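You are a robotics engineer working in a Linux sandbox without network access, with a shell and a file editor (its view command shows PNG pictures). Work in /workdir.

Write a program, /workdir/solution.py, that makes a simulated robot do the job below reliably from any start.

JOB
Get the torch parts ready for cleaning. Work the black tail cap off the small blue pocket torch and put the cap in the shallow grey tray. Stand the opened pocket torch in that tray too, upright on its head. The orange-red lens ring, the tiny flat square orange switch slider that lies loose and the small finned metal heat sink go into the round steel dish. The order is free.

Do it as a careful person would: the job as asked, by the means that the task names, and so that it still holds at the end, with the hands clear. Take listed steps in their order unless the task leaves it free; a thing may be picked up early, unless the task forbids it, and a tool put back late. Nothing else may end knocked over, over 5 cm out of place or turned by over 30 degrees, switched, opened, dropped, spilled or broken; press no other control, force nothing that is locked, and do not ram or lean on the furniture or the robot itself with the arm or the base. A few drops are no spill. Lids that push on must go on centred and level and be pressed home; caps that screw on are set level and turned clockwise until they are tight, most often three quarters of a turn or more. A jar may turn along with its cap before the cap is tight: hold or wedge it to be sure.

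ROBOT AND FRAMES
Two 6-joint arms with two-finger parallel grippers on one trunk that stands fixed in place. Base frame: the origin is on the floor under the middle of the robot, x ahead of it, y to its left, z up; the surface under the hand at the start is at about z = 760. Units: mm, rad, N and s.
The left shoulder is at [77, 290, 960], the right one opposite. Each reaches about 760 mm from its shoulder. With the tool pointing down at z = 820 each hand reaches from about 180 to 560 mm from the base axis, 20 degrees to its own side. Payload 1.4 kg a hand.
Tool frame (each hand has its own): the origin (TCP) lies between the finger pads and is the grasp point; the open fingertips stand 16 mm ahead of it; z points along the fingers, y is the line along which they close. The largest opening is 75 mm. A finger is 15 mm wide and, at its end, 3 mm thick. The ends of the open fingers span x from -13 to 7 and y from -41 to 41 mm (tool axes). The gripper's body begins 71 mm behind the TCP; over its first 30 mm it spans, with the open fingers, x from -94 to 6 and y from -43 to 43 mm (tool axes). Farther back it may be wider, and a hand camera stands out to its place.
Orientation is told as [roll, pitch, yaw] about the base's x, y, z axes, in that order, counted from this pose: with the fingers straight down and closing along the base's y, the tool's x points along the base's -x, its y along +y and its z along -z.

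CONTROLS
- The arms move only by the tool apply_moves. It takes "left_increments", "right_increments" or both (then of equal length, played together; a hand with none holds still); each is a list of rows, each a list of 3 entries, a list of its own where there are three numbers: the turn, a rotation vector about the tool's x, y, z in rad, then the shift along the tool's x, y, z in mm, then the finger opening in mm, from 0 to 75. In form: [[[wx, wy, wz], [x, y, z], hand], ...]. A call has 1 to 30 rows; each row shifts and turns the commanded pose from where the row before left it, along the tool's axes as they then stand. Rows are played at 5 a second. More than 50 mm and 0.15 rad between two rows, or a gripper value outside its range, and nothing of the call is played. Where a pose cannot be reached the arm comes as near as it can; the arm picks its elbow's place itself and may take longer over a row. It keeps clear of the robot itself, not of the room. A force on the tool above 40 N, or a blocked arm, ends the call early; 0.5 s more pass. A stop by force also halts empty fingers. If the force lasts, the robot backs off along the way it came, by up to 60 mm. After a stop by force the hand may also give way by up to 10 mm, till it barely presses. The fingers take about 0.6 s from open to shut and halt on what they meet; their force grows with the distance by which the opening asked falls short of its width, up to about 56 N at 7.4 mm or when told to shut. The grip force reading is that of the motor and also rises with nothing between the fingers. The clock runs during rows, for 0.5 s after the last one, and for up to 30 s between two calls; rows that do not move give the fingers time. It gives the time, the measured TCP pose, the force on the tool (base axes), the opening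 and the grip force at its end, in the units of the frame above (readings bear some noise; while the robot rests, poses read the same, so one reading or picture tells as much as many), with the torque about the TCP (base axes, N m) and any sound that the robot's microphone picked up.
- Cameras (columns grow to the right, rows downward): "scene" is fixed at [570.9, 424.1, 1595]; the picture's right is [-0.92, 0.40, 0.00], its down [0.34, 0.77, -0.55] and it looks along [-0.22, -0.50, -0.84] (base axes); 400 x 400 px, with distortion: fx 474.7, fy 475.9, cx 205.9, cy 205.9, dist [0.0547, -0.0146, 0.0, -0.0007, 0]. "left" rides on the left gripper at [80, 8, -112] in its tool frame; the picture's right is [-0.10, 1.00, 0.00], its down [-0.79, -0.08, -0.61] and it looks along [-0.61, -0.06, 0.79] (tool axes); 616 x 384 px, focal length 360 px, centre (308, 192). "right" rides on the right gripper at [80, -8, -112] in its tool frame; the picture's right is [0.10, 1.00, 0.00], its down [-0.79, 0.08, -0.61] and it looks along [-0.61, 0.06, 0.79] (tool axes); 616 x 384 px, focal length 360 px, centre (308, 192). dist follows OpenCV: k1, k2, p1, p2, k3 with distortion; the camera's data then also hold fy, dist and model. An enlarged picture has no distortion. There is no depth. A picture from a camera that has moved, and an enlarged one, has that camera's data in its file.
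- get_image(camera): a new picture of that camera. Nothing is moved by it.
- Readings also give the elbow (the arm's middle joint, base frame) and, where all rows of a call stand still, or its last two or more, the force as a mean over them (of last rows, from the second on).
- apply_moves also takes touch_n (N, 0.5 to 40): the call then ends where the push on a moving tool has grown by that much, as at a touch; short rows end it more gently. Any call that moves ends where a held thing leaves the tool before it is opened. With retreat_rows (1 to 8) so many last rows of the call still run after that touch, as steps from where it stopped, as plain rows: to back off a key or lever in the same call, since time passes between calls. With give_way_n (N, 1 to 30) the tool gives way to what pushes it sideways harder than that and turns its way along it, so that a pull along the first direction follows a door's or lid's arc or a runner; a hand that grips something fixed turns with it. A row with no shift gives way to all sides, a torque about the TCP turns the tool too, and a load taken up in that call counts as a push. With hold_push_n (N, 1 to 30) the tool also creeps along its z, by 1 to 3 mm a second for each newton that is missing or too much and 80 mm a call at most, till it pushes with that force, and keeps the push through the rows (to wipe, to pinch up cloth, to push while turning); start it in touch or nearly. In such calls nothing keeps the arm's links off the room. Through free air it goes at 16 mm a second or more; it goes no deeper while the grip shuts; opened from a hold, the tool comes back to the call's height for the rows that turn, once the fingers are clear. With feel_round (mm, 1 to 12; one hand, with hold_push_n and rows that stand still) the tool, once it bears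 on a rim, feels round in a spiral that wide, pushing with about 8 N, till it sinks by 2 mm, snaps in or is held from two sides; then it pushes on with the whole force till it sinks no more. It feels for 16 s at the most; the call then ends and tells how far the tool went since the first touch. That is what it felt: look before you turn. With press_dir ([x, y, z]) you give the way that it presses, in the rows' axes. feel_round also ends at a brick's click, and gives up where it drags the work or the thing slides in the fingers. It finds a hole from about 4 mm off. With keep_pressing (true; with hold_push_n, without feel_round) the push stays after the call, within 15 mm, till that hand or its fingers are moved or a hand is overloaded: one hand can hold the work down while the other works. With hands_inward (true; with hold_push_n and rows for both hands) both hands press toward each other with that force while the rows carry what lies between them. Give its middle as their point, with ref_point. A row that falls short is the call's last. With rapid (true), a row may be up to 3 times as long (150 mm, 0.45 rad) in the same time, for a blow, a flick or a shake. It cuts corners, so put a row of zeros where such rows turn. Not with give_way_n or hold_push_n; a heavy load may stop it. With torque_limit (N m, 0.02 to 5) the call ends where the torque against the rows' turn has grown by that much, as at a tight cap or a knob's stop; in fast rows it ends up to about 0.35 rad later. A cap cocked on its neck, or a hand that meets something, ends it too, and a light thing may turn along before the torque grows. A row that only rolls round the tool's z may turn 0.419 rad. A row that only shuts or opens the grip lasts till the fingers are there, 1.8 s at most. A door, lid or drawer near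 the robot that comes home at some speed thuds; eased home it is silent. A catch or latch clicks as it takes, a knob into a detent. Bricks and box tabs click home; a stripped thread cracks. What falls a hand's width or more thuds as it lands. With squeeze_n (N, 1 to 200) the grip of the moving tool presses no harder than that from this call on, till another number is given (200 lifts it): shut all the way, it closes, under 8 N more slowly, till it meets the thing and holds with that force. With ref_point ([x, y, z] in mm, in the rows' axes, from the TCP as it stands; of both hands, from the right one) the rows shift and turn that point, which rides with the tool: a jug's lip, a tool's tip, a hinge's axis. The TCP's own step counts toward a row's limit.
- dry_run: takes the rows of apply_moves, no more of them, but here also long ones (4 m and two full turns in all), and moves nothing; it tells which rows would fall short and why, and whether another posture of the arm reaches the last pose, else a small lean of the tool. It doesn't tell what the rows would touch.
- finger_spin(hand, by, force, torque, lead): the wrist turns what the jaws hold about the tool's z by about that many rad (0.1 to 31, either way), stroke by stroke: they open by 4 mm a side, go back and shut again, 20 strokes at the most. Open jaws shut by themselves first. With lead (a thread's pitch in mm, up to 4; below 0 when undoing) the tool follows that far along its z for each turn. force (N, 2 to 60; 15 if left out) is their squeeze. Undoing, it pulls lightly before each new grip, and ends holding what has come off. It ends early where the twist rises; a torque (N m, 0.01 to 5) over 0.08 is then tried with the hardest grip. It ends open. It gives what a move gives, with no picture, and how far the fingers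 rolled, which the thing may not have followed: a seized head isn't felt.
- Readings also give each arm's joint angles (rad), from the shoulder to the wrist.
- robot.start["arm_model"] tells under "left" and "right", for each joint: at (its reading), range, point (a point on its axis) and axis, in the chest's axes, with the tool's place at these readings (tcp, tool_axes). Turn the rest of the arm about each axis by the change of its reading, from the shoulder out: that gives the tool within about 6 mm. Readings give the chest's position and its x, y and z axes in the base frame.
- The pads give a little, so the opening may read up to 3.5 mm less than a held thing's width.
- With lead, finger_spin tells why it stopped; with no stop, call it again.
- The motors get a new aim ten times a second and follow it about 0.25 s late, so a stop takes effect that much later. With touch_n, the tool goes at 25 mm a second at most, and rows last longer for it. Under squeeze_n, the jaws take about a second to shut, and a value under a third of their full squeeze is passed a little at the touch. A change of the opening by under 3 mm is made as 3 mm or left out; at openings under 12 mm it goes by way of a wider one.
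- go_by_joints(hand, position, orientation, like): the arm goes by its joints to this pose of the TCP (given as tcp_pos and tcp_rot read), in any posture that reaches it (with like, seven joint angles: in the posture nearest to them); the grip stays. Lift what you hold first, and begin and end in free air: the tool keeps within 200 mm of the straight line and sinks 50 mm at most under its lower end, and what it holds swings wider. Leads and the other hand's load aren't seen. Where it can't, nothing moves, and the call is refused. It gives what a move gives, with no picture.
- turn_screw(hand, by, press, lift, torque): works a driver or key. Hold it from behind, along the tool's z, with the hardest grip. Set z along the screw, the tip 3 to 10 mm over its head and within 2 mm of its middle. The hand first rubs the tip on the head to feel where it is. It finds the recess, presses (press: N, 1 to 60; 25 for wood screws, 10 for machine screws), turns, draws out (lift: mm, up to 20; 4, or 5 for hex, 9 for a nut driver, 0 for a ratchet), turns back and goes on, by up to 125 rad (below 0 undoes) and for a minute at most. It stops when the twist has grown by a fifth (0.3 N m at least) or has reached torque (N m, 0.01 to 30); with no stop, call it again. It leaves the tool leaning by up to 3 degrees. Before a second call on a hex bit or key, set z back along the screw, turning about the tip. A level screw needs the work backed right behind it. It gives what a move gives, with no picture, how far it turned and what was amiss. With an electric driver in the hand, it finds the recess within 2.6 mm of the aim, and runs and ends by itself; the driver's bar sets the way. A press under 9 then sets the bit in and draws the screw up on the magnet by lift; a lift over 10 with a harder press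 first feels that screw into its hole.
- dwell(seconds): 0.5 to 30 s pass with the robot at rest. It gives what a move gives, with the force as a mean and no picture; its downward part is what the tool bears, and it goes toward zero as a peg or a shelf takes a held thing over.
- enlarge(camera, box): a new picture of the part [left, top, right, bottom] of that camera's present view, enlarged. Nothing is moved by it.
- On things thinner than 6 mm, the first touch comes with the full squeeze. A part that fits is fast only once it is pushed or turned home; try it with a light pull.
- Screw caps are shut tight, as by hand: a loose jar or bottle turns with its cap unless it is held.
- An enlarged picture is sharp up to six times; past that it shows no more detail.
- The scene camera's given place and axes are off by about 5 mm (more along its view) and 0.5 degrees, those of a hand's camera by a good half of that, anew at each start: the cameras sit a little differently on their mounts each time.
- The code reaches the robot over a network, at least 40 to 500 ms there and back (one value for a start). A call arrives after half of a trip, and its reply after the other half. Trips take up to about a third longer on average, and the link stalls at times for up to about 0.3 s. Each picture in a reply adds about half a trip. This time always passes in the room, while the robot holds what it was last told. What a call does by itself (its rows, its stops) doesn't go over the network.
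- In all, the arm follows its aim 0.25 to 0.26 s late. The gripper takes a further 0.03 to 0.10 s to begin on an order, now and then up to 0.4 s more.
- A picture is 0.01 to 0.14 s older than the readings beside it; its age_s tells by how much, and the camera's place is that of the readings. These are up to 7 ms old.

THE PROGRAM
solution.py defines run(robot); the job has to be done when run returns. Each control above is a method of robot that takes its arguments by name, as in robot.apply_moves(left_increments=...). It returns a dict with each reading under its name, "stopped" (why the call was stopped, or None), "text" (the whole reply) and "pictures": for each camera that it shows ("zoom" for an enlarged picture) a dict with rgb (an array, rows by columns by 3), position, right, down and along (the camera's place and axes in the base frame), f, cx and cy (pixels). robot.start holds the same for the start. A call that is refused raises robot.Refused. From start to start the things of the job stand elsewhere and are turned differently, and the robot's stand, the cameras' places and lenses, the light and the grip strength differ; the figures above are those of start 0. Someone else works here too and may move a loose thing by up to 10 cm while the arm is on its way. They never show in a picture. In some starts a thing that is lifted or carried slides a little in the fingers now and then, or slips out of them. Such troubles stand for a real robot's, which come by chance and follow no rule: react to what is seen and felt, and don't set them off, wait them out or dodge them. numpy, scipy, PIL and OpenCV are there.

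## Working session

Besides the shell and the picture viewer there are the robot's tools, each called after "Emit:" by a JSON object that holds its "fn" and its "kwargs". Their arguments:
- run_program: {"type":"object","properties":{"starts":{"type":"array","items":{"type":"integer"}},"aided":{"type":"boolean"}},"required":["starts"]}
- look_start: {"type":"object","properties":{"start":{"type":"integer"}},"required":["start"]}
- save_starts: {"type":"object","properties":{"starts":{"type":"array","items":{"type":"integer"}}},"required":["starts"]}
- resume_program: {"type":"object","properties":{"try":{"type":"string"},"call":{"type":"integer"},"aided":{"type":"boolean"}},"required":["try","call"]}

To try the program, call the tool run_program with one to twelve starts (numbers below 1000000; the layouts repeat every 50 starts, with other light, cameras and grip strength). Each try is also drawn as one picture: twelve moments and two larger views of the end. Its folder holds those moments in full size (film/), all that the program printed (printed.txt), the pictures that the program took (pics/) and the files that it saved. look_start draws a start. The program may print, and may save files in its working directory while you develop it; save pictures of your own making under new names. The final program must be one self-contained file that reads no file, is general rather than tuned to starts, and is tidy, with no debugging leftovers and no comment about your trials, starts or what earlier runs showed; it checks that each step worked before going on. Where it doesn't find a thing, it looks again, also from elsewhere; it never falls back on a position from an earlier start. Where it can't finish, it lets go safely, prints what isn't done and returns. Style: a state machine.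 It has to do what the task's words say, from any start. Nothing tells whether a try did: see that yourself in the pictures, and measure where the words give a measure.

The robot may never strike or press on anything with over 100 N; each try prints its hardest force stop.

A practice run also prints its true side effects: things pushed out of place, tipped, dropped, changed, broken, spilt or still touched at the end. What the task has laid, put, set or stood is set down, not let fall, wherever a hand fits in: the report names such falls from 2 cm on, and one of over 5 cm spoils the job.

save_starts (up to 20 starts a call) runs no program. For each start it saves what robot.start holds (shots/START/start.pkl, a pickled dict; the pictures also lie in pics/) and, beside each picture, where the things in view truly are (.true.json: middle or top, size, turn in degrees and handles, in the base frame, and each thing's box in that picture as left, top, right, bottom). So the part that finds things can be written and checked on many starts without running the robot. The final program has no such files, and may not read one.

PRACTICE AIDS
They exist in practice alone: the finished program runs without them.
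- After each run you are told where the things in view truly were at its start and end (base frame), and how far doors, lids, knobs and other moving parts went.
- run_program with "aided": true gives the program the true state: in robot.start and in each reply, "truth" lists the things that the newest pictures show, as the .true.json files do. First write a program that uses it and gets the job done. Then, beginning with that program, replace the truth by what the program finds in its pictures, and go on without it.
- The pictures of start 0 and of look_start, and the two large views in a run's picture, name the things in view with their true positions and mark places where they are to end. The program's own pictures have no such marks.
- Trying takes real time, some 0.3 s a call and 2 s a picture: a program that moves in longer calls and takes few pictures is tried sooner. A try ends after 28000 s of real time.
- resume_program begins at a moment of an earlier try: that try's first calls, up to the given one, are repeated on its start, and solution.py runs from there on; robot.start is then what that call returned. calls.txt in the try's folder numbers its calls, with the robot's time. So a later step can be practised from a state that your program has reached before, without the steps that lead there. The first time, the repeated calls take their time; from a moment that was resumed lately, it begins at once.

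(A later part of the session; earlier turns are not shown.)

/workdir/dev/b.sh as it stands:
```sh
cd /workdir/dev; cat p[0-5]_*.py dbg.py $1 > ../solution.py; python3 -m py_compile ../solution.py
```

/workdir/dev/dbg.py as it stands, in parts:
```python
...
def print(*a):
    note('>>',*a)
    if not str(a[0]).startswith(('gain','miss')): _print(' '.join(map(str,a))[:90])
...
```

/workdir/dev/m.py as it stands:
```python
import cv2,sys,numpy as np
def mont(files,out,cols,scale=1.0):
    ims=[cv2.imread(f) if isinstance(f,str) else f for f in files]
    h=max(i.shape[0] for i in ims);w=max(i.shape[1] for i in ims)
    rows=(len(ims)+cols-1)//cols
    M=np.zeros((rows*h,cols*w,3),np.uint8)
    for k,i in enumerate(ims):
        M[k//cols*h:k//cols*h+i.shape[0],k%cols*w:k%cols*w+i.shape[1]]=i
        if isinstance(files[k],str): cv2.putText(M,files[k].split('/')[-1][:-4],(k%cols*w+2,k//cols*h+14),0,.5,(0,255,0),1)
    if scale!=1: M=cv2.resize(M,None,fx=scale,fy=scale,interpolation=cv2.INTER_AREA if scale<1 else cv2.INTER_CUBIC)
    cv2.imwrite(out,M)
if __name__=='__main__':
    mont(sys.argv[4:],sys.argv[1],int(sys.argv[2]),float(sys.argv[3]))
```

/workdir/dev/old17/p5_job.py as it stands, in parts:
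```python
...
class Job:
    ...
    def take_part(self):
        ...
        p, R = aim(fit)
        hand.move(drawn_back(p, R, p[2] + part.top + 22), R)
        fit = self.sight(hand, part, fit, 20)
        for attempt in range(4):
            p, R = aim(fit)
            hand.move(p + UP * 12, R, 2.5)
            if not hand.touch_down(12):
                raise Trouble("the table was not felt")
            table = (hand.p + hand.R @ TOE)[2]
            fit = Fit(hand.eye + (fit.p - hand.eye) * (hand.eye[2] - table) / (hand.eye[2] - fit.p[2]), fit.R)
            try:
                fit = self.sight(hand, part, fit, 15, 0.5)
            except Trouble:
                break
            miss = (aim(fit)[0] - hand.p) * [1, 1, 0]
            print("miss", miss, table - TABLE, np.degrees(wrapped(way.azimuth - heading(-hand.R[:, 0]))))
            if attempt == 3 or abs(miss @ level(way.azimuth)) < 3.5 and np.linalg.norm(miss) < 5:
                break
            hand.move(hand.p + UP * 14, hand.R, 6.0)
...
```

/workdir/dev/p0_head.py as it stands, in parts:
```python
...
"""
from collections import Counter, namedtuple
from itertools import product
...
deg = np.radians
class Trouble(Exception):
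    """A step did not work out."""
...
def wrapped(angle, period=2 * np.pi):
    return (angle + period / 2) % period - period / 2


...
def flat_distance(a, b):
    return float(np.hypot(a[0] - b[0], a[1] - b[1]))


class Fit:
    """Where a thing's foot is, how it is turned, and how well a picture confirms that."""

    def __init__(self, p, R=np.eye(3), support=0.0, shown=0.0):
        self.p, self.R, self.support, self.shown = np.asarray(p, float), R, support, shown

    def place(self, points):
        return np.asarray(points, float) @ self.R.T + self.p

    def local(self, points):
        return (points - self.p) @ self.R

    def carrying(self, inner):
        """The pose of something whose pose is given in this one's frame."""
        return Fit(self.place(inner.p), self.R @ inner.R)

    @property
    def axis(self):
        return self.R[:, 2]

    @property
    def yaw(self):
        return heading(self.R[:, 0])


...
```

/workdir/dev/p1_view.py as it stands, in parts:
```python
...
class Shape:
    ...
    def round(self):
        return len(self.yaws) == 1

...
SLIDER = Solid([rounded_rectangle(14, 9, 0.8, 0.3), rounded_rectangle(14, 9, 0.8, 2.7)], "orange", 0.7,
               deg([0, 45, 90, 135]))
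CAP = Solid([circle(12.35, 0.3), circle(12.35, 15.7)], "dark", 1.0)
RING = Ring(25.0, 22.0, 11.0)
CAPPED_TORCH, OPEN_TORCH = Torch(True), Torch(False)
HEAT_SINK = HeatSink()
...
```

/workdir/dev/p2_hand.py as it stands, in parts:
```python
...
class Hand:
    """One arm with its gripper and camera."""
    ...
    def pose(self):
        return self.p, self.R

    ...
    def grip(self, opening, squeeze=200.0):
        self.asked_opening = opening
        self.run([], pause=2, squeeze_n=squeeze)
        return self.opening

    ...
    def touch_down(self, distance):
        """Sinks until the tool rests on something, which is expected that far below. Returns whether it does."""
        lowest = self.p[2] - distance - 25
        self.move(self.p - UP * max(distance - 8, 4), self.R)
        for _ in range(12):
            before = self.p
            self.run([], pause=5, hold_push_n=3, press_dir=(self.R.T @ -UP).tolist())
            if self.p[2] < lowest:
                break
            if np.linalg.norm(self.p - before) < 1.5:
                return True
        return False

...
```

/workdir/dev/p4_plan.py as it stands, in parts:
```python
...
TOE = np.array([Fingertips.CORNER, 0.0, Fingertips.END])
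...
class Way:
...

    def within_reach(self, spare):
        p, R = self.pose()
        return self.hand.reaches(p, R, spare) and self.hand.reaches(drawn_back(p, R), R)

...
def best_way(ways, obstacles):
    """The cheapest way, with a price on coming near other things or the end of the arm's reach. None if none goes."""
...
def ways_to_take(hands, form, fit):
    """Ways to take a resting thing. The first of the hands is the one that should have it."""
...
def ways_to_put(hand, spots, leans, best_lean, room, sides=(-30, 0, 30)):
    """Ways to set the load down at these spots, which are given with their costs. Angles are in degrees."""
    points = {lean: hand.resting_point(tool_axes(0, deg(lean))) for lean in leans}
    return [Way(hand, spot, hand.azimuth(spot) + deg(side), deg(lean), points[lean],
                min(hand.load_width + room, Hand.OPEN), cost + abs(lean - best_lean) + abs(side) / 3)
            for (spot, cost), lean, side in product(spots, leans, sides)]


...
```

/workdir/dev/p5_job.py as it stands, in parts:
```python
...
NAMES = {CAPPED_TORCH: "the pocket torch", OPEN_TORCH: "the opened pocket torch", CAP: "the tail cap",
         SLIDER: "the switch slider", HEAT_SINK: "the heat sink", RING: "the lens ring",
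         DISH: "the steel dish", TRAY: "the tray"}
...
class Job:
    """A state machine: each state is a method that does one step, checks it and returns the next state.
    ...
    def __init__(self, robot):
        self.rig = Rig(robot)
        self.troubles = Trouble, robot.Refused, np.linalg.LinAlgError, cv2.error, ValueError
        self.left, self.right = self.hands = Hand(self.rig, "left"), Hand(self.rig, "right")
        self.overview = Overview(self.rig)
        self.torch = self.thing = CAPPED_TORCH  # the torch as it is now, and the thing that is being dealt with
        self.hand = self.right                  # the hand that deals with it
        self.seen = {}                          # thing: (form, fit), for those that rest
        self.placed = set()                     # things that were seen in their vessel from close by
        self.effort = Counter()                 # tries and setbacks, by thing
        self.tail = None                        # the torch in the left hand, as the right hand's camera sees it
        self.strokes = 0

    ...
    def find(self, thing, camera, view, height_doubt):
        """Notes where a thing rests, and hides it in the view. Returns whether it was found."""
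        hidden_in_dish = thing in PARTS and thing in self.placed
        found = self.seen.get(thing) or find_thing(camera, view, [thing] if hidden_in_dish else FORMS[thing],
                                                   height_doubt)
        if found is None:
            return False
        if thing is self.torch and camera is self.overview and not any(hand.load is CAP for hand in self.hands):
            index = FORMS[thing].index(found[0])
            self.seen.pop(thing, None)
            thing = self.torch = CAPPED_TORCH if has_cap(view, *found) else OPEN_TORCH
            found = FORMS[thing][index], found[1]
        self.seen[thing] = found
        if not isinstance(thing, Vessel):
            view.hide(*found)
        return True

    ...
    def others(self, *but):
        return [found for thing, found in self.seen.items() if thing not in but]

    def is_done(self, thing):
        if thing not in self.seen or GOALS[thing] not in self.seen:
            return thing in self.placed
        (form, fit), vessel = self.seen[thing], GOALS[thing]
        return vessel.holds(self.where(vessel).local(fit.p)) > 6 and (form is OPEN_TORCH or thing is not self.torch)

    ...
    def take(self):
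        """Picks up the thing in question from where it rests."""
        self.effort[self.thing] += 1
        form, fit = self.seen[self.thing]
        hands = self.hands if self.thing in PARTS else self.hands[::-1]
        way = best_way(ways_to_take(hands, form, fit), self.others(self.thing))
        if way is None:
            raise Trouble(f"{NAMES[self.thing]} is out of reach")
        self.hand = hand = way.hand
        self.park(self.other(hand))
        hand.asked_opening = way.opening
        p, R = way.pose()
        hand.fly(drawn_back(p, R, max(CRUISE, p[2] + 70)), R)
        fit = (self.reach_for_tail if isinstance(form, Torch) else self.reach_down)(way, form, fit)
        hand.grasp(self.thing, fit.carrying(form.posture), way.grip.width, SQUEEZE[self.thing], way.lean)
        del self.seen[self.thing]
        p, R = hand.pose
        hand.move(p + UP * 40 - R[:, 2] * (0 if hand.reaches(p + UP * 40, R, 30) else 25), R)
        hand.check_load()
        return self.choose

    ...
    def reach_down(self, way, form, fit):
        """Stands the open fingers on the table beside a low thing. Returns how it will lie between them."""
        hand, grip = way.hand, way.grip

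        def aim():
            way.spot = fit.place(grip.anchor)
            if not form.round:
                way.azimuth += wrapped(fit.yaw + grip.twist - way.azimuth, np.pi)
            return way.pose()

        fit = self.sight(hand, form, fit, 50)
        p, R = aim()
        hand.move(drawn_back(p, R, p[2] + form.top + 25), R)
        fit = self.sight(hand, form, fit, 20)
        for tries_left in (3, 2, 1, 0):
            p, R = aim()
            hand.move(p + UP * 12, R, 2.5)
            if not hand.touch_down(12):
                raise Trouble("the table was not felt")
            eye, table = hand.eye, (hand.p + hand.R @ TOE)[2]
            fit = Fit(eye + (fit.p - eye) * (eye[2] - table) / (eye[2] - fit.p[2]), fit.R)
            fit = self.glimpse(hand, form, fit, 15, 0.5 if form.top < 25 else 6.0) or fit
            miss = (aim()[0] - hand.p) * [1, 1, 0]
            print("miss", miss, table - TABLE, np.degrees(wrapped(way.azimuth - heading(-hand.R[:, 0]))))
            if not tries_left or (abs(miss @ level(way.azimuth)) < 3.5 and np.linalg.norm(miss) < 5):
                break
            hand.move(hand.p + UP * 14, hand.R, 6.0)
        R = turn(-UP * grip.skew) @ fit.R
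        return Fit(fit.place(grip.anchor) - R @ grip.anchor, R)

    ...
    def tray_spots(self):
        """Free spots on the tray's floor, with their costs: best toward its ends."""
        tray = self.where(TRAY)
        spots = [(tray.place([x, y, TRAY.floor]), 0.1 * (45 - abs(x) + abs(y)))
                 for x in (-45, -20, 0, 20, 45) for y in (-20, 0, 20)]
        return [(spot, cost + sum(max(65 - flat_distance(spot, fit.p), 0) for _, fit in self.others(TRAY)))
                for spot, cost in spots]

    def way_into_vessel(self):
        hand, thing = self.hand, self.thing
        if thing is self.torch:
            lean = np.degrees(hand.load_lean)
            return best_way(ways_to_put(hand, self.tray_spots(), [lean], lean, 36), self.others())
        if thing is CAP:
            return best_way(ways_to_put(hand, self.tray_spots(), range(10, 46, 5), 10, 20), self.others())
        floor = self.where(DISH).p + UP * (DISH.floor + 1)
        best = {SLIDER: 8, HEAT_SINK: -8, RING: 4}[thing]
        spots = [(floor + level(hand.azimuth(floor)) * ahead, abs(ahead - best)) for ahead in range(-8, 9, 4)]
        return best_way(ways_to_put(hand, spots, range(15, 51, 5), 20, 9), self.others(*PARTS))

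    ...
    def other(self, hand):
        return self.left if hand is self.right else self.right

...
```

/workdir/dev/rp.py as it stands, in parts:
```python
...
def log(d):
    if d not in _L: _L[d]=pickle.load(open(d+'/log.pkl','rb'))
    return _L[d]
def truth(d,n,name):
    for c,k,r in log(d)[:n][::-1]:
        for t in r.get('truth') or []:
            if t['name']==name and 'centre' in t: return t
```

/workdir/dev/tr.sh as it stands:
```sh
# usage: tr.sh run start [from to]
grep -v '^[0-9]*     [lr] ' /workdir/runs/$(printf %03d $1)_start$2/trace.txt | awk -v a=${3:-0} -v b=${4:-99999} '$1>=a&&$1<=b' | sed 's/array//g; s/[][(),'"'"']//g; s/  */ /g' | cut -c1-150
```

```bash
cd /workdir/dev; python3 - <<'E'
s=open('p5_job.py').read()
s=s.replace('''            eye, table = hand.eye, (hand.p + hand.R @ TOE)[2]
            fit = Fit(eye + (fit.p - eye) * (eye[2] - table) / (eye[2] - fit.p[2]), fit.R)
''','''            table = (hand.p + hand.R @ TOE)[2]
            fit = Fit(np.r_[fit.p[:2], table], fit.R)
''')
s=s.replace('''        way = best_way(ways_to_take(hands, form, fit), self.others(self.thing))
''','''        way = self.pick_way(ways_to_take(hands, form, fit), self.others(self.thing))
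''')
s=s.replace("return best_way(ways_to_put(hand, self.tray_spots(), [lean]","return self.pick_way(ways_to_put(hand, self.tray_spots(), [lean]")
s=s.replace("return best_way(ways_to_put(hand, self.tray_spots(), range","return self.pick_way(ways_to_put(hand, self.tray_spots(), range")
s=s.replace("return best_way(ways_to_put(hand, spots, range(15","return self.pick_way(ways_to_put(hand, spots, range(15")
s=s.replace('''    def is_done(self, thing):''','''    def pick_way(self, ways, obstacles):
        """The best of the ways, or None. One that is like an earlier try with this thing costs more."""
        for way in ways:
            way.cost += 30 * sum(way.is_like(earlier) for earlier in self.tried[self.thing] if earlier)
        self.tried[self.thing].append(best_way(ways, obstacles))
        return self.tried[self.thing][-1]

    def is_done(self, thing):''')
s=s.replace('''        self.tail = None  ''','''        self.tried = defaultdict(list)          # the ways that were taken, by thing
        self.tail = None  ''')
open('p5_job.py','w').write(s)
s=open('p0_head.py').read().replace("Counter, namedtuple","Counter, defaultdict, namedtuple");open('p0_head.py','w').write(s)
s=open('p4_plan.py').read()
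s=s.replace('''    def within_reach(self, spare):''','''    def is_like(self, other):
        return (self.hand is other.hand and flat_distance(self.spot, other.spot) < 35
                and abs(wrapped(self.azimuth - other.azimuth)) < deg(20))

    def within_reach(self, spare):''')
open('p4_plan.py','w').write(s)
s=open('p2_hand.py').read()
s=s.replace('''    @property
    def eye(self):
        return self.p + self.R @ (self.camera_place + self.camera_shift)

''','')
open('p2_hand.py','w').write(s)
E
grep -n "hand.eye\|\.eye" p2_hand.py p4_plan.py p5_job.py
cat > mv.py <<'E'
# when did a vessel move: mv.py run_dir name
from rp import *
from sysid import pose
def moved(d,name):
    L=log(d);last=None
    for n,(c,k,r) in enumerate(L,1):
        t=[t for t in r.get('truth') or [] if t['name']==name and 'centre' in t]
        if not t: continue
        p=np.array(t[0]['centre'],float)
        if last is not None and np.linalg.norm(p-last)>1.5:
            h='left' if 'left_increments' in k else 'right'
            if c=='apply_moves':
                q,R=pose(r,h);q0=[pose(x[2],h)[0] for x in L[:n-1] if 'left_tcp_pos' in x[2]][-1]
                print(d[-11:],name[-4:],n,'moved',p-last,h,'hand-v',(q-p).round(0),'step',(q-q0).round(0),'lean %.0f'%np.degrees(np.arccos(-R[2,2])),'op',r[h+'_opening'],'push' if 'hold_push_n' in k else '')
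            else: print(d[-11:],name[-4:],n,'moved',p-last,c)
        last=p
for d in sorted(glob.glob(f'/workdir/runs/{sys.argv[1]}_*')):
    for name in ('steel dish','parts tray'): moved(d,name)
E
python3 mv.py '01[78]'
```

```text
p2_hand.py:18:        R, t, axes, points = np.eye(3), np.zeros(3), [], []
p2_hand.py:35:            step = np.linalg.solve(jacobian.T @ jacobian + 25 * np.eye(6), jacobian.T @ error)
017_start11 dish 152 moved [ 2. -1.  0.] left hand-v [ 1. -7.  6.] step [ 3. -1. -0.] lean 41 op 7.8 push
017_start11 dish 153 moved [ 2. -1.  0.] left hand-v [ 1. -6.  6.] step [ 2. -0.  0.] lean 42 op 7.8 push
017_start11 dish 195 moved [2. 0. 0.] left hand-v [  7. -10.  12.] step [ 2. -1. -0.] lean 42 op 19.2 push
017_start11 dish 239 moved [ 2. -1.  0.] left hand-v [-3. -4. 17.] step [ 3. -1. -7.] lean 46 op 49.0 
017_start11 dish 240 moved [ 4. -1.  0.] left hand-v [-4. -4. 16.] step [ 3. -1. -1.] lean 47 op 49.0 push
017_start11 dish 241 moved [2. 0. 0.] left hand-v [-3. -5. 16.] step [ 2. -1. -0.] lean 48 op 49.0 push
017_start11 dish 245 moved [-2. -3.  1.] left hand-v [-1. -1. 12.] step [-1.  0. -3.] lean 49 op 58.8 
017_start11 dish 246 moved [-4. -1. -1.] left hand-v [-1.  3. 57.] step [-4.  3. 44.] lean 42 op 59.0 
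017_start13 dish 252 moved [-1. -1.  1.] left hand-v [0. 2. 9.] step [-3.  2. -7.] lean 21 op 58.0 
017_start14 dish 161 moved [ 2. -1.  0.] left hand-v [ 2. -2.  3.] step [ 2. -2. -1.] lean 37 op 7.8 push
017_start14 dish 265 moved [ 3. -1.  0.] left hand-v [ 6. -5. 16.] step [ 3. -2. -1.] lean 42 op 49.1 push
017_start14 dish 266 moved [ 5. -2.  0.] left hand-v [ 5. -5. 16.] step [ 4. -2. -0.] lean 43 op 49.1 push
017_start16 dish 144 moved [ 2. -1.  0.] left hand-v [ 1. -2.  5.] step [ 2. -0. -1.] lean 31 op 8.1 push
017_start16 dish 227 moved [ 0. -2.  0.] left hand-v [ 9. -2. 13.] step [-2.  1. -7.] lean 37 op 58.8 
017_start16 tray 82 moved [0. 2. 0.] right hand-v [ 46. -17.   9.] step [ 1. -1. -2.] lean 10 op 44.9 
017_start20 dish 271 moved [ 2. -7.  1.] left hand-v [ 4. -5. 15.] step [-2.  0. -7.] lean 37 op 58.0 
017_start20 tray 90 moved [ 3. -8.  0.] right hand-v [-38.  14.   9.] step [1. 2. 0.] lean 10 op 45.2 
018_start15 dish 157 moved [ 2. -1.  0.] left hand-v [ 2. 12. -8.] step [ 3. -1. -1.] lean 36 op 13.3 push
018_start15 dish 158 moved [3. 0. 0.] left hand-v [  3.  11. -10.] step [ 4. -1. -2.] lean 37 op 13.3 push
018_start15 dish 299 moved [ 4. -1.  0.] left hand-v [ 1. 11. -2.] step [ 5. -1. -0.] lean 37 op 19.0 push
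018_start15 dish 300 moved [ 3. -1.  0.] left hand-v [ 1. 11. -2.] step [ 3. -1. -0.] lean 38 op 19.0 push
018_start15 dish 301 moved [ 2. -1.  0.] left hand-v [ 2. 12. -3.] step [ 2. -0. -0.] lean 39 op 19.0 push
018_start15 dish 303 moved [0. 2. 1.] left hand-v [ -2.  10. -10.] step [-4.  1. -6.] lean 38 op 28.9 
018_start15 dish 304 moved [-2.  3. -1.] left hand-v [-4.  8. 35.] step [-4.  1. 44.] lean 33 op 28.9 
018_start15 dish 359 moved [3. 4. 0.] left hand-v [ 9.  2. -4.] step [-2.  0. -7.] lean 44 op 57.8 
018_start15 dish 360 moved [-4.  2.  0.] left hand-v [ 7.  3. 38.] step [-6.  3. 42.] lean 37 op 57.8 
018_start17 dish 149 moved [ 2. -1.  0.] left hand-v [12. -3.  7.] step [ 3. -1. -0.] lean 36 op 8.2 push
018_start17 tray 82 moved [ 0. -2.  0.] right hand-v [-28.   2.  10.] step [ 1.  1. -1.] lean 10 op 43.9 
018_start19 dish 163 moved [-2.  1.  2.] left hand-v [  8.   0. -14.] step [-0.  0. -2.] lean 55 op 16.8 
018_start19 dish 164 moved [-8.  6. -2.] left hand-v [ 3. -1. 12.] step [-14.   5.  24.] lean 45 op 16.8 
018_start19 dish 251 moved [2. 1. 1.] left hand-v [10.  1. -5.] step [ 3. -1. -7.] lean 52 op 48.7 push
018_start19 dish 252 moved [ 3. -1.  0.] left hand-v [10. -0. -6.] step [ 3. -2. -0.] lean 53 op 48.7 push
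018_start19 dish 253 moved [ 3. -1.  0.] left hand-v [10. -0. -6.] step [ 3. -1. -0.] lean 54 op 48.7 push
018_start19 dish 254 moved [2. 0. 0.] left hand-v [ 9. -1. -6.] step [ 1. -1.  0.] lean 54 op 48.7 push
018_start19 dish 256 moved [-6.  4.  0.] left hand-v [ 6.  0. 24.] step [-11.   6.  26.] lean 45 op 57.8 
018_start19 tray 91 moved [2. 8. 0.] right hand-v [-23.  22.   9.] step [ 2. -1.  0.] lean 11 op 43.9 
```

```bash
cd /workdir/dev; cat > t.py <<'E'
from rp import *
from sysid import pose
n1=n2=0
for d in sorted(glob.glob('/workdir/runs/01[678]_*')):
    L=log(d);seq=[];prev=None
    for n,(c,k,r) in enumerate(L,1):
        if 'left_tcp_pos' not in r: continue
        if 'hold_push_n' in k:
            h='left' if 'left_increments' in k else 'right';s=pose(r,h)[0]-pose(prev,h)[0];seq.append((round(float(-s[2]),1),round(float(np.hypot(*s[:2])),1)))
        elif seq:
            n1+=1
            first=[i for i,(z,x) in enumerate(seq) if z<1.3]
            if first and first[0]<len(seq)-1:
                n2+=1
                if sum(z for z,x in seq[first[0]+1:])>1.5: print(d[-11:],n,seq)
            seq=[]
        prev=r
print(n1,n2)
E
python3 t.py
```

```text
017_start20 271 [(0.8, 2.3), (1.0, 2.2), (1.2, 0.4)]
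018_start15 162 [(7.5, 1.1), (1.0, 3.3), (1.6, 4.1), (-0.0, 1.5), (0.3, 2.8), (0.2, 1.0)]
018_start19 163 [(7.6, 3.6), (0.7, 3.8), (0.6, 2.8), (0.7, 2.2), (0.4, 2.1), (0.3, 0.6)]
160 35
```

```bash
cd /workdir/dev; python3 - <<'E'
s=open('p2_hand.py').read()
s=s.replace('''            before = self.p
''','''            before = self.p[2]
''').replace("if np.linalg.norm(self.p - before) < 1.5:","if before - self.p[2] < 1.3:")
open('p2_hand.py','w').write(s)
E
sh b.sh
```

```text
(no output)
```

Emit:
{"fn": "run_program", "kwargs": {"starts": [19,15,21,22,23,24,25,26], "aided": true}}

```text
start 19: the program ran to its end; ended at 383 s after 262 calls; force stops 0; side effects: none; picture: runs/019_start19/film.png
truly, at the start (base frame, mm): pocket torch middle [572.0, -144.0, 798.0], turned -20.0 degrees; parts tray top [528.0, -351.0, 764.0], turned 141.0 degrees; lens ring middle [475.0, -144.0, 765.0], turned -95.0 degrees; steel dish middle [636.0, 12.0, 781.0], turned 30.0 degrees; switch cap middle [578.0, 179.0, 761.0], turned -35.0 degrees; used heat sink middle [653.0, 171.0, 766.0], turned 136.0 degrees; torch tail cap middle [572.0, -144.0, 844.0], turned -20.0 degrees; pocket torch switch middle [567.0, -158.0, 802.0], slid to -0.0 (shut 0.0, open 6.0); parts tray middle [528.0, -351.0, 772.0], turned 141.0 degrees
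truly, at the end (base frame, mm): pocket torch middle [574.0, -368.0, 802.0], turned -44.0 degrees; parts tray top [529.0, -345.0, 764.0], turned 141.0 degrees; lens ring middle [641.0, 23.0, 785.0], turned -79.0 degrees; steel dish middle [635.0, 22.0, 781.0], turned 31.0 degrees; switch cap middle [630.0, 21.0, 768.0], turned -19.0 degrees; used heat sink middle [647.0, 17.0, 773.0], turned 159.0 degrees; torch tail cap middle [502.0, -316.0, 772.0], turned -37.0 degrees; parts tray middle [529.0, -345.0, 772.0], turned 141.0 degrees
truly, parts that move: pocket torch switch slides from 0 (shut) to 6 (open) mm: -0 at the start, -0 to -0 on the way, -0 at the end; volume knob turns from 0 (shut) to 270 (open) degrees: 70 at the start, 70 to 70 on the way, 70 at the end; bass knob turns from -135 (shut) to 135 (open) degrees: -0 at the start, -0 to -0 on the way, -0 at the end; red clip jaw turns from 0 (shut) to 14 (open) degrees: -0 at the start, -0 to -0 on the way, -0 at the end; treble knob turns from -135 (shut) to 135 (open) degrees: 50 at the start, 50 to 50 on the way, 50 at the end; small black clip jaw turns from 0 (shut) to 14 (open) degrees: -0 at the start, -0 to -0 on the way, -0 at the end

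start 15: the program ran to its end; ended at 465 s after 303 calls; force stops 0; side effects: none; picture: runs/019_start15/film.png
truly, at the start (base frame, mm): pocket torch middle [616.0, -211.0, 798.0], turned 151.0 degrees; parts tray top [468.0, -264.0, 764.0], turned -5.0 degrees; lens ring middle [386.0, -39.0, 765.0], turned -36.0 degrees; steel dish middle [613.0, 122.0, 781.0], turned -179.0 degrees; switch cap middle [453.0, 54.0, 761.0], turned -120.0 degrees; used heat sink middle [561.0, 268.0, 766.0], turned 7.0 degrees; parts tray middle [468.0, -264.0, 772.0], turned -5.0 degrees; torch tail cap middle [616.0, -211.0, 844.0], turned 151.0 degrees; pocket torch switch middle [623.0, -198.0, 802.0], slid to -0.0 (shut 0.0, open 6.0)
truly, at the end (base frame, mm): pocket torch middle [431.0, -254.0, 802.0], turned 147.0 degrees; parts tray top [468.0, -261.0, 764.0], turned -4.0 degrees; lens ring middle [618.0, 125.0, 785.0], turned -16.0 degrees; steel dish middle [612.0, 125.0, 781.0], turned 178.0 degrees; switch cap middle [623.0, 121.0, 768.0], turned -107.0 degrees; used heat sink middle [610.0, 131.0, 773.0], turned -16.0 degrees; parts tray middle [468.0, -261.0, 772.0], turned -4.0 degrees; torch tail cap middle [520.0, -264.0, 772.0], turned 150.0 degrees; sponge middle [520.0, 600.0, 776.0]
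truly, parts that move: pocket torch switch slides from 0 (shut) to 6 (open) mm: -0 at the start, -0 to -0 on the way, -0 at the end; red clip jaw turns from 0 (shut) to 14 (open) degrees: -0 at the start, -0 to -0 on the way, -0 at the end; torch slide switch slides from 0 (shut) to 4 (open) mm: 0 at the start, 0 to 0 on the way, 0 at the end; volume knob turns from 0 (shut) to 270 (open) degrees: 70 at the start, 70 to 70 on the way, 70 at the end; bass knob turns from -135 (shut) to 135 (open) degrees: -0 at the start, -0 to -0 on the way, -0 at the end; treble knob turns from -135 (shut) to 135 (open) degrees: 50 at the start, 50 to 50 on the way, 50 at the end; cell tester sliding contact slides from 0 (shut) to 12 (open) mm: 0 at the start, 0 to 0 on the way, 0 at the end
take: the switch slider is not where it was

start 21: the program ran to its end; ended at 389 s after 288 calls; force stops 0; side effects: none; picture: runs/019_start21/film.png
truly, at the start (base frame, mm): pocket torch middle [438.0, -107.0, 798.0], turned 75.0 degrees; parts tray top [521.0, -314.0, 764.0], turned 102.0 degrees; lens ring middle [466.0, -24.0, 765.0], turned -164.0 degrees; steel dish middle [572.0, 237.0, 781.0], turned 96.0 degrees; switch cap middle [409.0, 97.0, 761.0], turned 120.0 degrees; used heat sink middle [412.0, 324.0, 766.0], turned -94.0 degrees; torch tail cap middle [438.0, -107.0, 844.0], turned 75.0 degrees; parts tray middle [521.0, -314.0, 772.0], turned 102.0 degrees
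truly, at the end (base frame, mm): pocket torch middle [530.0, -371.0, 802.0], turned 40.0 degrees; parts tray top [523.0, -321.0, 764.0], turned 102.0 degrees; lens ring middle [562.0, 239.0, 786.0], turned -125.0 degrees; steel dish middle [574.0, 237.0, 781.0], turned 96.0 degrees; switch cap middle [585.0, 235.0, 768.0], turned 174.0 degrees; used heat sink middle [572.0, 235.0, 775.0], turned -94.0 degrees; torch tail cap middle [510.0, -282.0, 772.0], turned 52.0 degrees; parts tray middle [523.0, -321.0, 772.0], turned 102.0 degrees; sponge middle [520.0, 650.0, 776.0]
truly, parts that move: pocket torch switch slides from 0 (shut) to 6 (open) mm: -0 at the start, -0 to -0 on the way, -0 at the end; volume knob turns from 0 (shut) to 270 (open) degrees: 70 at the start, 70 to 70 on the way, 70 at the end; bass knob turns from -135 (shut) to 135 (open) degrees: -0 at the start, -0 to -0 on the way, -0 at the end; treble knob turns from -135 (shut) to 135 (open) degrees: 50 at the start, 50 to 50 on the way, 50 at the end; red clip jaw turns from 0 (shut) to 14 (open) degrees: -0 at the start, -0 to -0 on the way, -0 at the end; cell tester sliding contact slides from 0 (shut) to 12 (open) mm: 0 at the start, 0 to 0 on the way, 0 at the end

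start 22: the program ran to its end; ended at 396 s after 285 calls; force stops 0; side effects: none; picture: runs/019_start22/film.png
truly, at the start (base frame, mm): pocket torch middle [530.0, 67.0, 798.0], turned -43.0 degrees; parts tray top [515.0, -285.0, 764.0], turned -92.0 degrees; lens ring middle [481.0, -38.0, 765.0], turned -111.0 degrees; steel dish middle [631.0, 55.0, 781.0], turned -112.0 degrees; switch cap middle [532.0, 252.0, 761.0], turned 162.0 degrees; used heat sink middle [424.0, 189.0, 766.0], turned -6.0 degrees; torch tail cap middle [530.0, 67.0, 844.0], turned -43.0 degrees; pocket torch switch middle [520.0, 56.0, 802.0], slid to -0.0 (shut 0.0, open 6.0); parts tray middle [515.0, -285.0, 772.0], turned -92.0 degrees
truly, at the end (base frame, mm): pocket torch middle [523.0, -239.0, 802.0], turned -71.0 degrees; parts tray top [515.0, -285.0, 764.0], turned -92.0 degrees; lens ring middle [645.0, 40.0, 785.0], turned -91.0 degrees; steel dish middle [638.0, 45.0, 781.0], turned -116.0 degrees; switch cap middle [656.0, 37.0, 768.0], turned 154.0 degrees; used heat sink middle [638.0, 48.0, 773.0], turned -33.0 degrees; torch tail cap middle [513.0, -325.0, 772.0], turned -80.0 degrees; pocket torch switch middle [509.0, -244.0, 806.0], slid to -0.0 (shut 0.0, open 6.0); parts tray middle [515.0, -285.0, 772.0], turned -92.0 degrees
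truly, parts that move: pocket torch switch slides from 0 (shut) to 6 (open) mm: -0 at the start, -0 to -0 on the way, -0 at the end; bass knob turns from -135 (shut) to 135 (open) degrees: -0 at the start, -0 to -0 on the way, -0 at the end; treble knob turns from -135 (shut) to 135 (open) degrees: 50 at the start, 50 to 50 on the way, 50 at the end; volume knob turns from 0 (shut) to 270 (open) degrees: 70 at the start, 70 to 70 on the way, 70 at the end; red clip jaw turns from 0 (shut) to 14 (open) degrees: -0 at the start, -0 to -0 on the way, -0 at the end; small black clip jaw turns from 0 (shut) to 14 (open) degrees: -0 at the start, -0 to -0 on the way, -0 at the end

start 23: the program ran to its end; ended at 405 s after 268 calls; force stops 0; side effects: none; picture: runs/019_start23/film.png
truly, at the start (base frame, mm): pocket torch middle [561.0, -52.0, 798.0], turned -82.0 degrees; parts tray top [435.0, -293.0, 764.0], turned 79.0 degrees; lens ring middle [416.0, -33.0, 765.0], turned -79.0 degrees; steel dish middle [568.0, 95.0, 781.0], turned -16.0 degrees; switch cap middle [391.0, 153.0, 761.0], turned -39.0 degrees; used heat sink middle [470.0, 233.0, 766.0], turned 168.0 degrees; parts tray middle [435.0, -293.0, 772.0], turned 79.0 degrees; torch tail cap middle [561.0, -52.0, 844.0], turned -82.0 degrees; pocket torch switch middle [546.0, -54.0, 802.0], slid to -0.0 (shut 0.0, open 6.0)
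truly, at the end (base frame, mm): pocket torch middle [441.0, -241.0, 802.0], turned -102.0 degrees; parts tray top [435.0, -292.0, 764.0], turned 79.0 degrees; lens ring middle [575.0, 86.0, 788.0], turned -47.0 degrees; steel dish middle [568.0, 94.0, 781.0], turned -17.0 degrees; switch cap middle [580.0, 88.0, 768.0], turned -24.0 degrees; used heat sink middle [576.0, 87.0, 776.0], turned 159.0 degrees; torch tail cap middle [426.0, -334.0, 772.0], turned -116.0 degrees; pocket torch switch middle [427.0, -238.0, 806.0], slid to -0.0 (shut 0.0, open 6.0); parts tray middle [435.0, -292.0, 772.0], turned 79.0 degrees
truly, parts that move: pocket torch switch slides from 0 (shut) to 6 (open) mm: -0 at the start, -0 to -0 on the way, -0 at the end; volume knob turns from 0 (shut) to 270 (open) degrees: 70 at the start, 70 to 70 on the way, 70 at the end; bass knob turns from -135 (shut) to 135 (open) degrees: -0 at the start, -0 to -0 on the way, -0 at the end; treble knob turns from -135 (shut) to 135 (open) degrees: 50 at the start, 50 to 50 on the way, 50 at the end; red clip jaw turns from 0 (shut) to 14 (open) degrees: -0 at the start, -0 to -0 on the way, -0 at the end

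start 24: the program ran to its end; ended at 338 s after 281 calls; force stops 0; side effects: none; picture: runs/019_start24/film.png
truly, at the start (base frame, mm): pocket torch middle [425.0, -109.0, 798.0], turned -17.0 degrees; parts tray top [470.0, -322.0, 764.0], turned 48.0 degrees; lens ring middle [412.0, 6.0, 765.0], turned -179.0 degrees; steel dish middle [585.0, -18.0, 781.0], turned -45.0 degrees; switch cap middle [589.0, 162.0, 761.0], turned 65.0 degrees; used heat sink middle [505.0, 240.0, 766.0], turned -95.0 degrees; torch tail cap middle [425.0, -109.0, 844.0], turned -17.0 degrees; pocket torch switch middle [421.0, -124.0, 802.0], slid to -0.0 (shut 0.0, open 6.0); parts tray middle [470.0, -322.0, 772.0], turned 48.0 degrees
truly, at the end (base frame, mm): pocket torch middle [499.0, -286.0, 802.0], turned -41.0 degrees; parts tray top [470.0, -325.0, 764.0], turned 48.0 degrees; lens ring middle [583.0, -19.0, 782.0], turned -164.0 degrees; steel dish middle [586.0, -21.0, 781.0], turned -45.0 degrees; switch cap middle [604.0, -33.0, 768.0], turned 58.0 degrees; used heat sink middle [598.0, -31.0, 776.0], turned -122.0 degrees; torch tail cap middle [451.0, -362.0, 772.0], turned -48.0 degrees; pocket torch switch middle [489.0, -298.0, 806.0], slid to -0.0 (shut 0.0, open 6.0); parts tray middle [470.0, -325.0, 772.0], turned 48.0 degrees
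truly, parts that move: pocket torch switch slides from 0 (shut) to 6 (open) mm: -0 at the start, -0 to -0 on the way, -0 at the end; volume knob turns from 0 (shut) to 270 (open) degrees: 70 at the start, 70 to 70 on the way, 70 at the end; bass knob turns from -135 (shut) to 135 (open) degrees: -0 at the start, -0 to -0 on the way, -0 at the end; treble knob turns from -135 (shut) to 135 (open) degrees: 50 at the start, 50 to 50 on the way, 50 at the end; red clip jaw turns from 0 (shut) to 14 (open) degrees: -0 at the start, -0 to -0 on the way, -0 at the end; small black clip jaw turns from 0 (shut) to 14 (open) degrees: -0 at the start, -0 to -0 on the way, -0 at the end

start 25: the program ran to its end; ended at 354 s after 257 calls; force stops 0; side effects: none; picture: runs/019_start25/film.png
truly, at the start (base frame, mm): pocket torch middle [547.0, -176.0, 798.0], turned -161.0 degrees; parts tray top [397.0, -265.0, 764.0], turned -99.0 degrees; lens ring middle [418.0, -62.0, 765.0], turned 127.0 degrees; steel dish middle [412.0, 53.0, 781.0], turned 157.0 degrees; switch cap middle [420.0, 207.0, 761.0], turned -104.0 degrees; used heat sink middle [512.0, 333.0, 766.0], turned -97.0 degrees; parts tray middle [397.0, -265.0, 772.0], turned -99.0 degrees; torch tail cap middle [547.0, -176.0, 844.0], turned -161.0 degrees; pocket torch switch middle [542.0, -162.0, 802.0], slid to -0.0 (shut 0.0, open 6.0); stylus middle [620.0, -351.0, 764.0], turned 75.0 degrees; torch reflector middle [711.0, -207.0, 777.0], turned -58.0 degrees; treble knob middle [649.0, 102.0, 771.0], turned to 50.0 degrees (shut -135.0, open 135.0); bass knob middle [654.0, 83.0, 771.0], turned to -0.0 degrees (shut -135.0, open 135.0)
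truly, at the end (base frame, mm): pocket torch middle [402.0, -224.0, 802.0], turned -163.0 degrees; parts tray top [397.0, -265.0, 764.0], turned -99.0 degrees; lens ring middle [417.0, 46.0, 785.0], turned 148.0 degrees; steel dish middle [411.0, 50.0, 781.0], turned 157.0 degrees; switch cap middle [419.0, 44.0, 768.0], turned -124.0 degrees; used heat sink middle [408.0, 55.0, 773.0], turned -124.0 degrees; torch tail cap middle [389.0, -311.0, 772.0], turned -171.0 degrees; parts tray middle [397.0, -265.0, 772.0], turned -99.0 degrees; pocket torch switch middle [397.0, -209.0, 806.0], slid to -0.0 (shut 0.0, open 6.0); stylus middle [620.0, -351.0, 764.0], turned 75.0 degrees; block battery middle [605.0, -529.0, 768.0], turned 82.0 degrees
truly, parts that move: pocket torch switch slides from 0 (shut) to 6 (open) mm: -0 at the start, -0 to -0 on the way, -0 at the end; treble knob turns from -135 (shut) to 135 (open) degrees: 50 at the start, 50 to 50 on the way, 50 at the end; bass knob turns from -135 (shut) to 135 (open) degrees: -0 at the start, -0 to -0 on the way, -0 at the end; red clip jaw turns from 0 (shut) to 14 (open) degrees: -0 at the start, -0 to -0 on the way, -0 at the end; volume knob turns from 0 (shut) to 270 (open) degrees: 70 at the start, 70 to 70 on the way, 70 at the end; cell tester sliding contact slides from 0 (shut) to 12 (open) mm: 0 at the start, 0 to 0 on the way, 0 at the end

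start 26: the program ran to its end; ended at 343 s after 257 calls; force stops 0; side effects: none; picture: runs/019_start26/film.png
truly, at the start (base frame, mm): pocket torch middle [456.0, -50.0, 798.0], turned -85.0 degrees; parts tray top [542.0, -222.0, 764.0], turned -104.0 degrees; lens ring middle [447.0, 21.0, 765.0], turned 75.0 degrees; steel dish middle [575.0, 68.0, 781.0], turned 8.0 degrees; switch cap middle [396.0, 294.0, 761.0], turned 140.0 degrees; used heat sink middle [479.0, 166.0, 766.0], turned 178.0 degrees; torch tail cap middle [456.0, -50.0, 844.0], turned -85.0 degrees; pocket torch switch middle [441.0, -51.0, 802.0], slid to -0.0 (shut 0.0, open 6.0); parts tray middle [542.0, -222.0, 772.0], turned -104.0 degrees
truly, at the end (base frame, mm): pocket torch middle [553.0, -186.0, 802.0], turned -104.0 degrees; parts tray top [542.0, -222.0, 764.0], turned -104.0 degrees; lens ring middle [589.0, 60.0, 788.0], turned 89.0 degrees; steel dish middle [576.0, 67.0, 781.0], turned 8.0 degrees; switch cap middle [591.0, 57.0, 768.0], turned 157.0 degrees; used heat sink middle [588.0, 62.0, 776.0], turned 155.0 degrees; torch tail cap middle [520.0, -264.0, 772.0], turned -114.0 degrees; pocket torch switch middle [539.0, -182.0, 806.0], slid to -0.0 (shut 0.0, open 6.0); parts tray middle [542.0, -222.0, 772.0], turned -104.0 degrees
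truly, parts that move: pocket torch switch slides from 0 (shut) to 6 (open) mm: -0 at the start, -0 to -0 on the way, -0 at the end; volume knob turns from 0 (shut) to 270 (open) degrees: 70 at the start, 70 to 70 on the way, 70 at the end; bass knob turns from -135 (shut) to 135 (open) degrees: -0 at the start, -0 to -0 on the way, -0 at the end; red clip jaw turns from 0 (shut) to 14 (open) degrees: -0 at the start, -0 to -0 on the way, -0 at the end; treble knob turns from -135 (shut) to 135 (open) degrees: 50 at the start, 50 to 50 on the way, 50 at the end
```

```bash
cd /workdir/dev; cp ../solution.py v019.py; ls ../runs/019_start22/ ../runs/019_start22/film; sh tr.sh 19 15 | grep -B4 -A3 '>> take'; for s in 19 15 21 22 23 24 25 26; do echo $s $(sh tr.sh 19 $s | grep -E 'capmatch' | awk '{print $3}' | tr '\n' ' ') "| indish" $(sh tr.sh 19 $s | grep indish | awk '{print $NF}' | tr '\n' ' ') "| None:" $(sh tr.sh 19 $s | grep 'see.*None' | awk '{print $3}' | sort | uniq -c | tr '\n' ' '); done; python3 mv.py 019 | awk '{print $1,$2}' | uniq -c | tr '\n' ';'
```

```text
../runs/019_start22/:
calls.txt
dbg
film
film.png
log.pkl
pics
printed.txt
solution.py
trace.txt

../runs/019_start22/film:
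00_0s.png
01_19s.png
02_41s.png
03_64s.png
04_89s.png
05_116s.png
06_161s.png
07_193s.png
08_241s.png
09_285s.png
10_340s.png
11_396s.png
134 == take switch slider
134 way left 453.8 51.9 759.8 az -23 9 lean 15 op 39 gap 47 14 0
136 see slider 453.1 66.7 744.3 d -0.7 14.8 -15.6 13. -10.4 55 0.95
138 see slider None
138 >> take: the switch slider is not where it was
138 == recover switch slider
140 == survey switch slider
149 see tray 467.8 -260.8 760. d -37.2 -220.8 0. 0. 0. 176 0.7
19 0.84 0.08 0.08 0.08 0.08 | indish True True True | None: 12 sink 2 slider
15 0.84 0.06 0.06 0.06 0.06 0.06 | indish True True True | None: 1 ring 19 sink 7 sink1 11 sink2 7 sink3 2 slider 1 torch1
21 0.84 0.01 0.01 0.02 0.01 | indish True True True | None: 15 sink 3 sink1 3 sink2 3 sink3 2 slider 5 torch1
22 0.85 0.02 0.02 0.02 0.01 | indish True True True | None: 15 sink 3 sink1 3 sink2 3 sink3 2 slider
23 0.83 0.40 0.39 0.40 0.40 | indish True True True | None: 12 sink 4 slider
24 0.84 0.10 0.11 0.10 0.11 | indish True True True | None: 1 ring 12 sink 6 slider
25 0.86 0.10 0.11 0.10 0.11 | indish True True True | None: 12 sink 1 sink1 3 sink2 2 slider 1 torch1
26 0.90 0.12 0.12 0.12 0.12 | indish True True True | None: 12 sink 2 slider
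      3 019_start15 dish;      1 019_start15 tray;      7 019_start19 dish;      1 019_start19 tray;      1 019_start21 dish;      1 019_start21 tray;      4 019_start22 dish;      2 019_start23 dish;      2 019_start24 dish;      1 019_start24 tray;      1 019_start25 dish;
```

View /workdir/runs/019_start22/film.png

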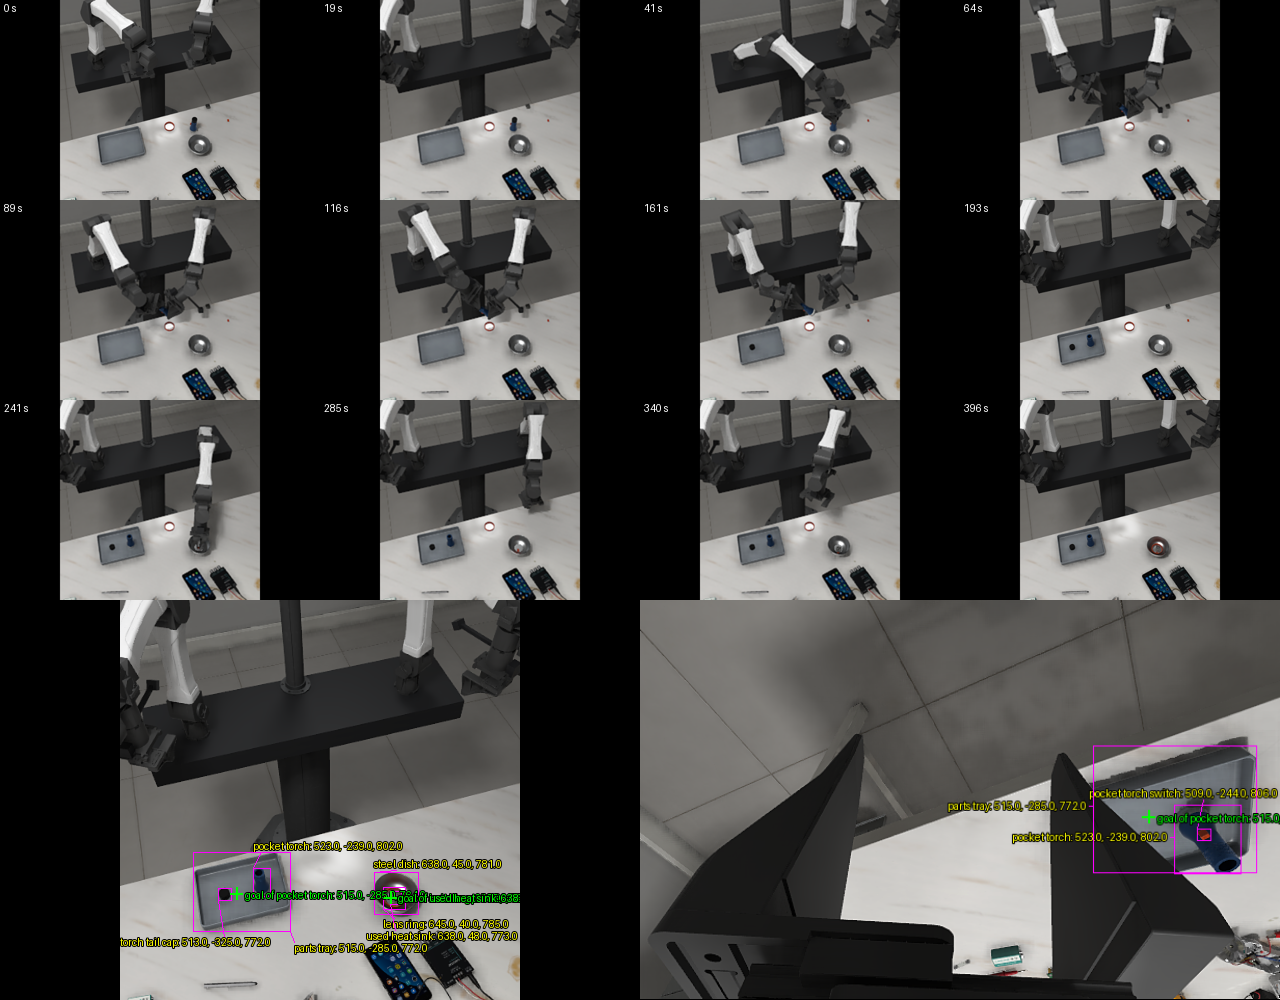

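```bash
cd /workdir/dev; python3 - <<'E'
s=open('p5_job.py').read()
s=s.replace('''        if thing is self.torch and camera is self.overview and not any(hand.load is CAP for hand in self.hands):
''','''        cap_is_off = CAP in self.placed or any(hand.load is CAP for hand in self.hands)
        if thing is self.torch and camera is self.overview and not cap_is_off:
''')
open('p5_job.py','w').write(s)
E
cat > t.py <<'E'
from rp import *
d='/workdir/runs/019_start15'
for n in (133,136,138,150): print(n,truth(d,n,'switch cap')['centre'])
E
python3 t.py; python3 m.py /tmp/m.png 2 1.0 ../runs/019_start15/dbg/136_slider.jpg ../runs/019_start15/dbg/138_slider.jpg;  sh tr.sh 19 15 150 175 | grep -v 'sink'
```

```text
133 [453.0, 54.0, 761.0]
136 [453.0, 54.0, 761.0]
138 [531.0, 34.0, 761.0]
150 [531.0, 34.0, 761.0]
153 see cap 518.9 -260.7 759.6 d -0.1 0.3 -0.4 -0. -0. 26 0.86
154 see slider 530.7 32.1 759.9 d -0.3 0.1 -0.1 0. 0.1 72 0.7
154 == take switch slider
154 way left 530.7 32.1 759.9 az -18 12 lean 25 op 39 gap 28 14 0
156 see slider 535.1 46.4 737.6 d 4.5 14.3 -22.3 8.1 -6.2 -120 0.94
158 see slider 538.7 38.1 746.3 d 3.6 -8.3 8.7 2.9 -3.8 -119 0.98
163 see slider 536. 38.2 750.8 d -2.7 0.2 -2.9 0.4 -0.1 60 0.79
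163 >> miss -4.2 0.9 -0. -6.293879526085675 -0.262606004060101
170 see slider 536.7 38.4 750.8 d 0.7 0.1 -3.2 0.4 -0.2 60 0.8
170 >> miss 0.8 1.2 -0. -6.005542986893715 0.011973573910827682
172 == put switch slider
172 way left 620.6 117.1 766.5 az -18 0 lean 35 op 22 gap 10 None
175 see dish 606.4 132.5 746. d -6.6 12.9 -14. 4.8 -2.4 0 0.75
```

View /tmp/m.png

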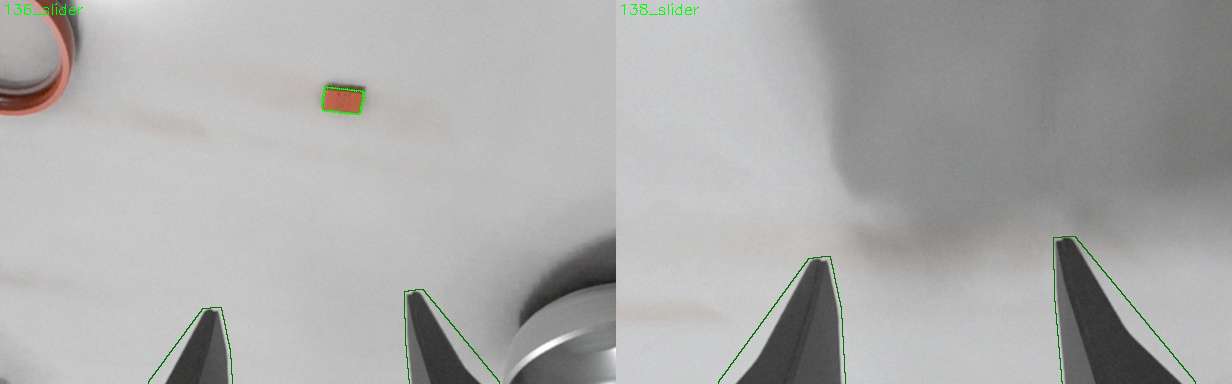

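```bash
cd /workdir/dev; cat > e30.py <<'E'

# ======== DEV ONLY: let go of a load in mid-carry to test the recoveries
PLANS={438:[(CAP,'right',2,.6),(HEAT_SINK,None,2,.5)],            #21
       530:[(OPEN_TORCH,'right',1,.5),(RING,None,2,.5)],          #22
       561:[(OPEN_TORCH,'left',1,.6),(SLIDER,None,2,.5)],         #23
       425:[(CAP,'right',3,.9),(HEAT_SINK,None,4,.5)],            #24
       547:[(OPEN_TORCH,'right',2,.9),(HEAT_SINK,None,1,.9)],     #25
       456:[(CAPPED_TORCH,'right',3,.9),(RING,None,3,.9)]}        #26
exec(open('/workdir/dev/plans.py').read()) if os.path.exists('/workdir/dev/plans.py') else None
_hrun=Hand.run;COUNT=Counter();JOB=[]
_init=Job.__init__
def init(self,robot):
    _init(self,robot);JOB.append(self)
    x=[t for t in robot.start['truth'] if t['name']=='pocket torch'][0]['centre'][0]
    self.plan=min(PLANS.items(),key=lambda kv:abs(kv[0]-x))[1]
Job.__init__=init
def hrun(self,poses,pause=0,**o):
    j=JOB[0];other=j.other(self)
    if self.load and len(poses)>=3 and other.load is not self.load and not (self.load is CAP and j.torch.capped):
        COUNT[self.load,self.side]+=1
        for load,side,n,share in j.plan:
            if load is self.load and side in (None,self.side) and COUNT[load,self.side]==n:
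                _hrun(self,poses[:max(int(len(poses)*share),1)])
                self.grip(min(self.opening+14,75));self.grip(0.0)
                raise Trouble(f'TEST DROP {NAMES[load]} at {self.p.round()}')
    return _hrun(self,poses,pause,**o)
Hand.run=hrun
E
sed -i '/^exec(open/d' e30.py; sh b.sh e30.py
```

```text
(no output)
```

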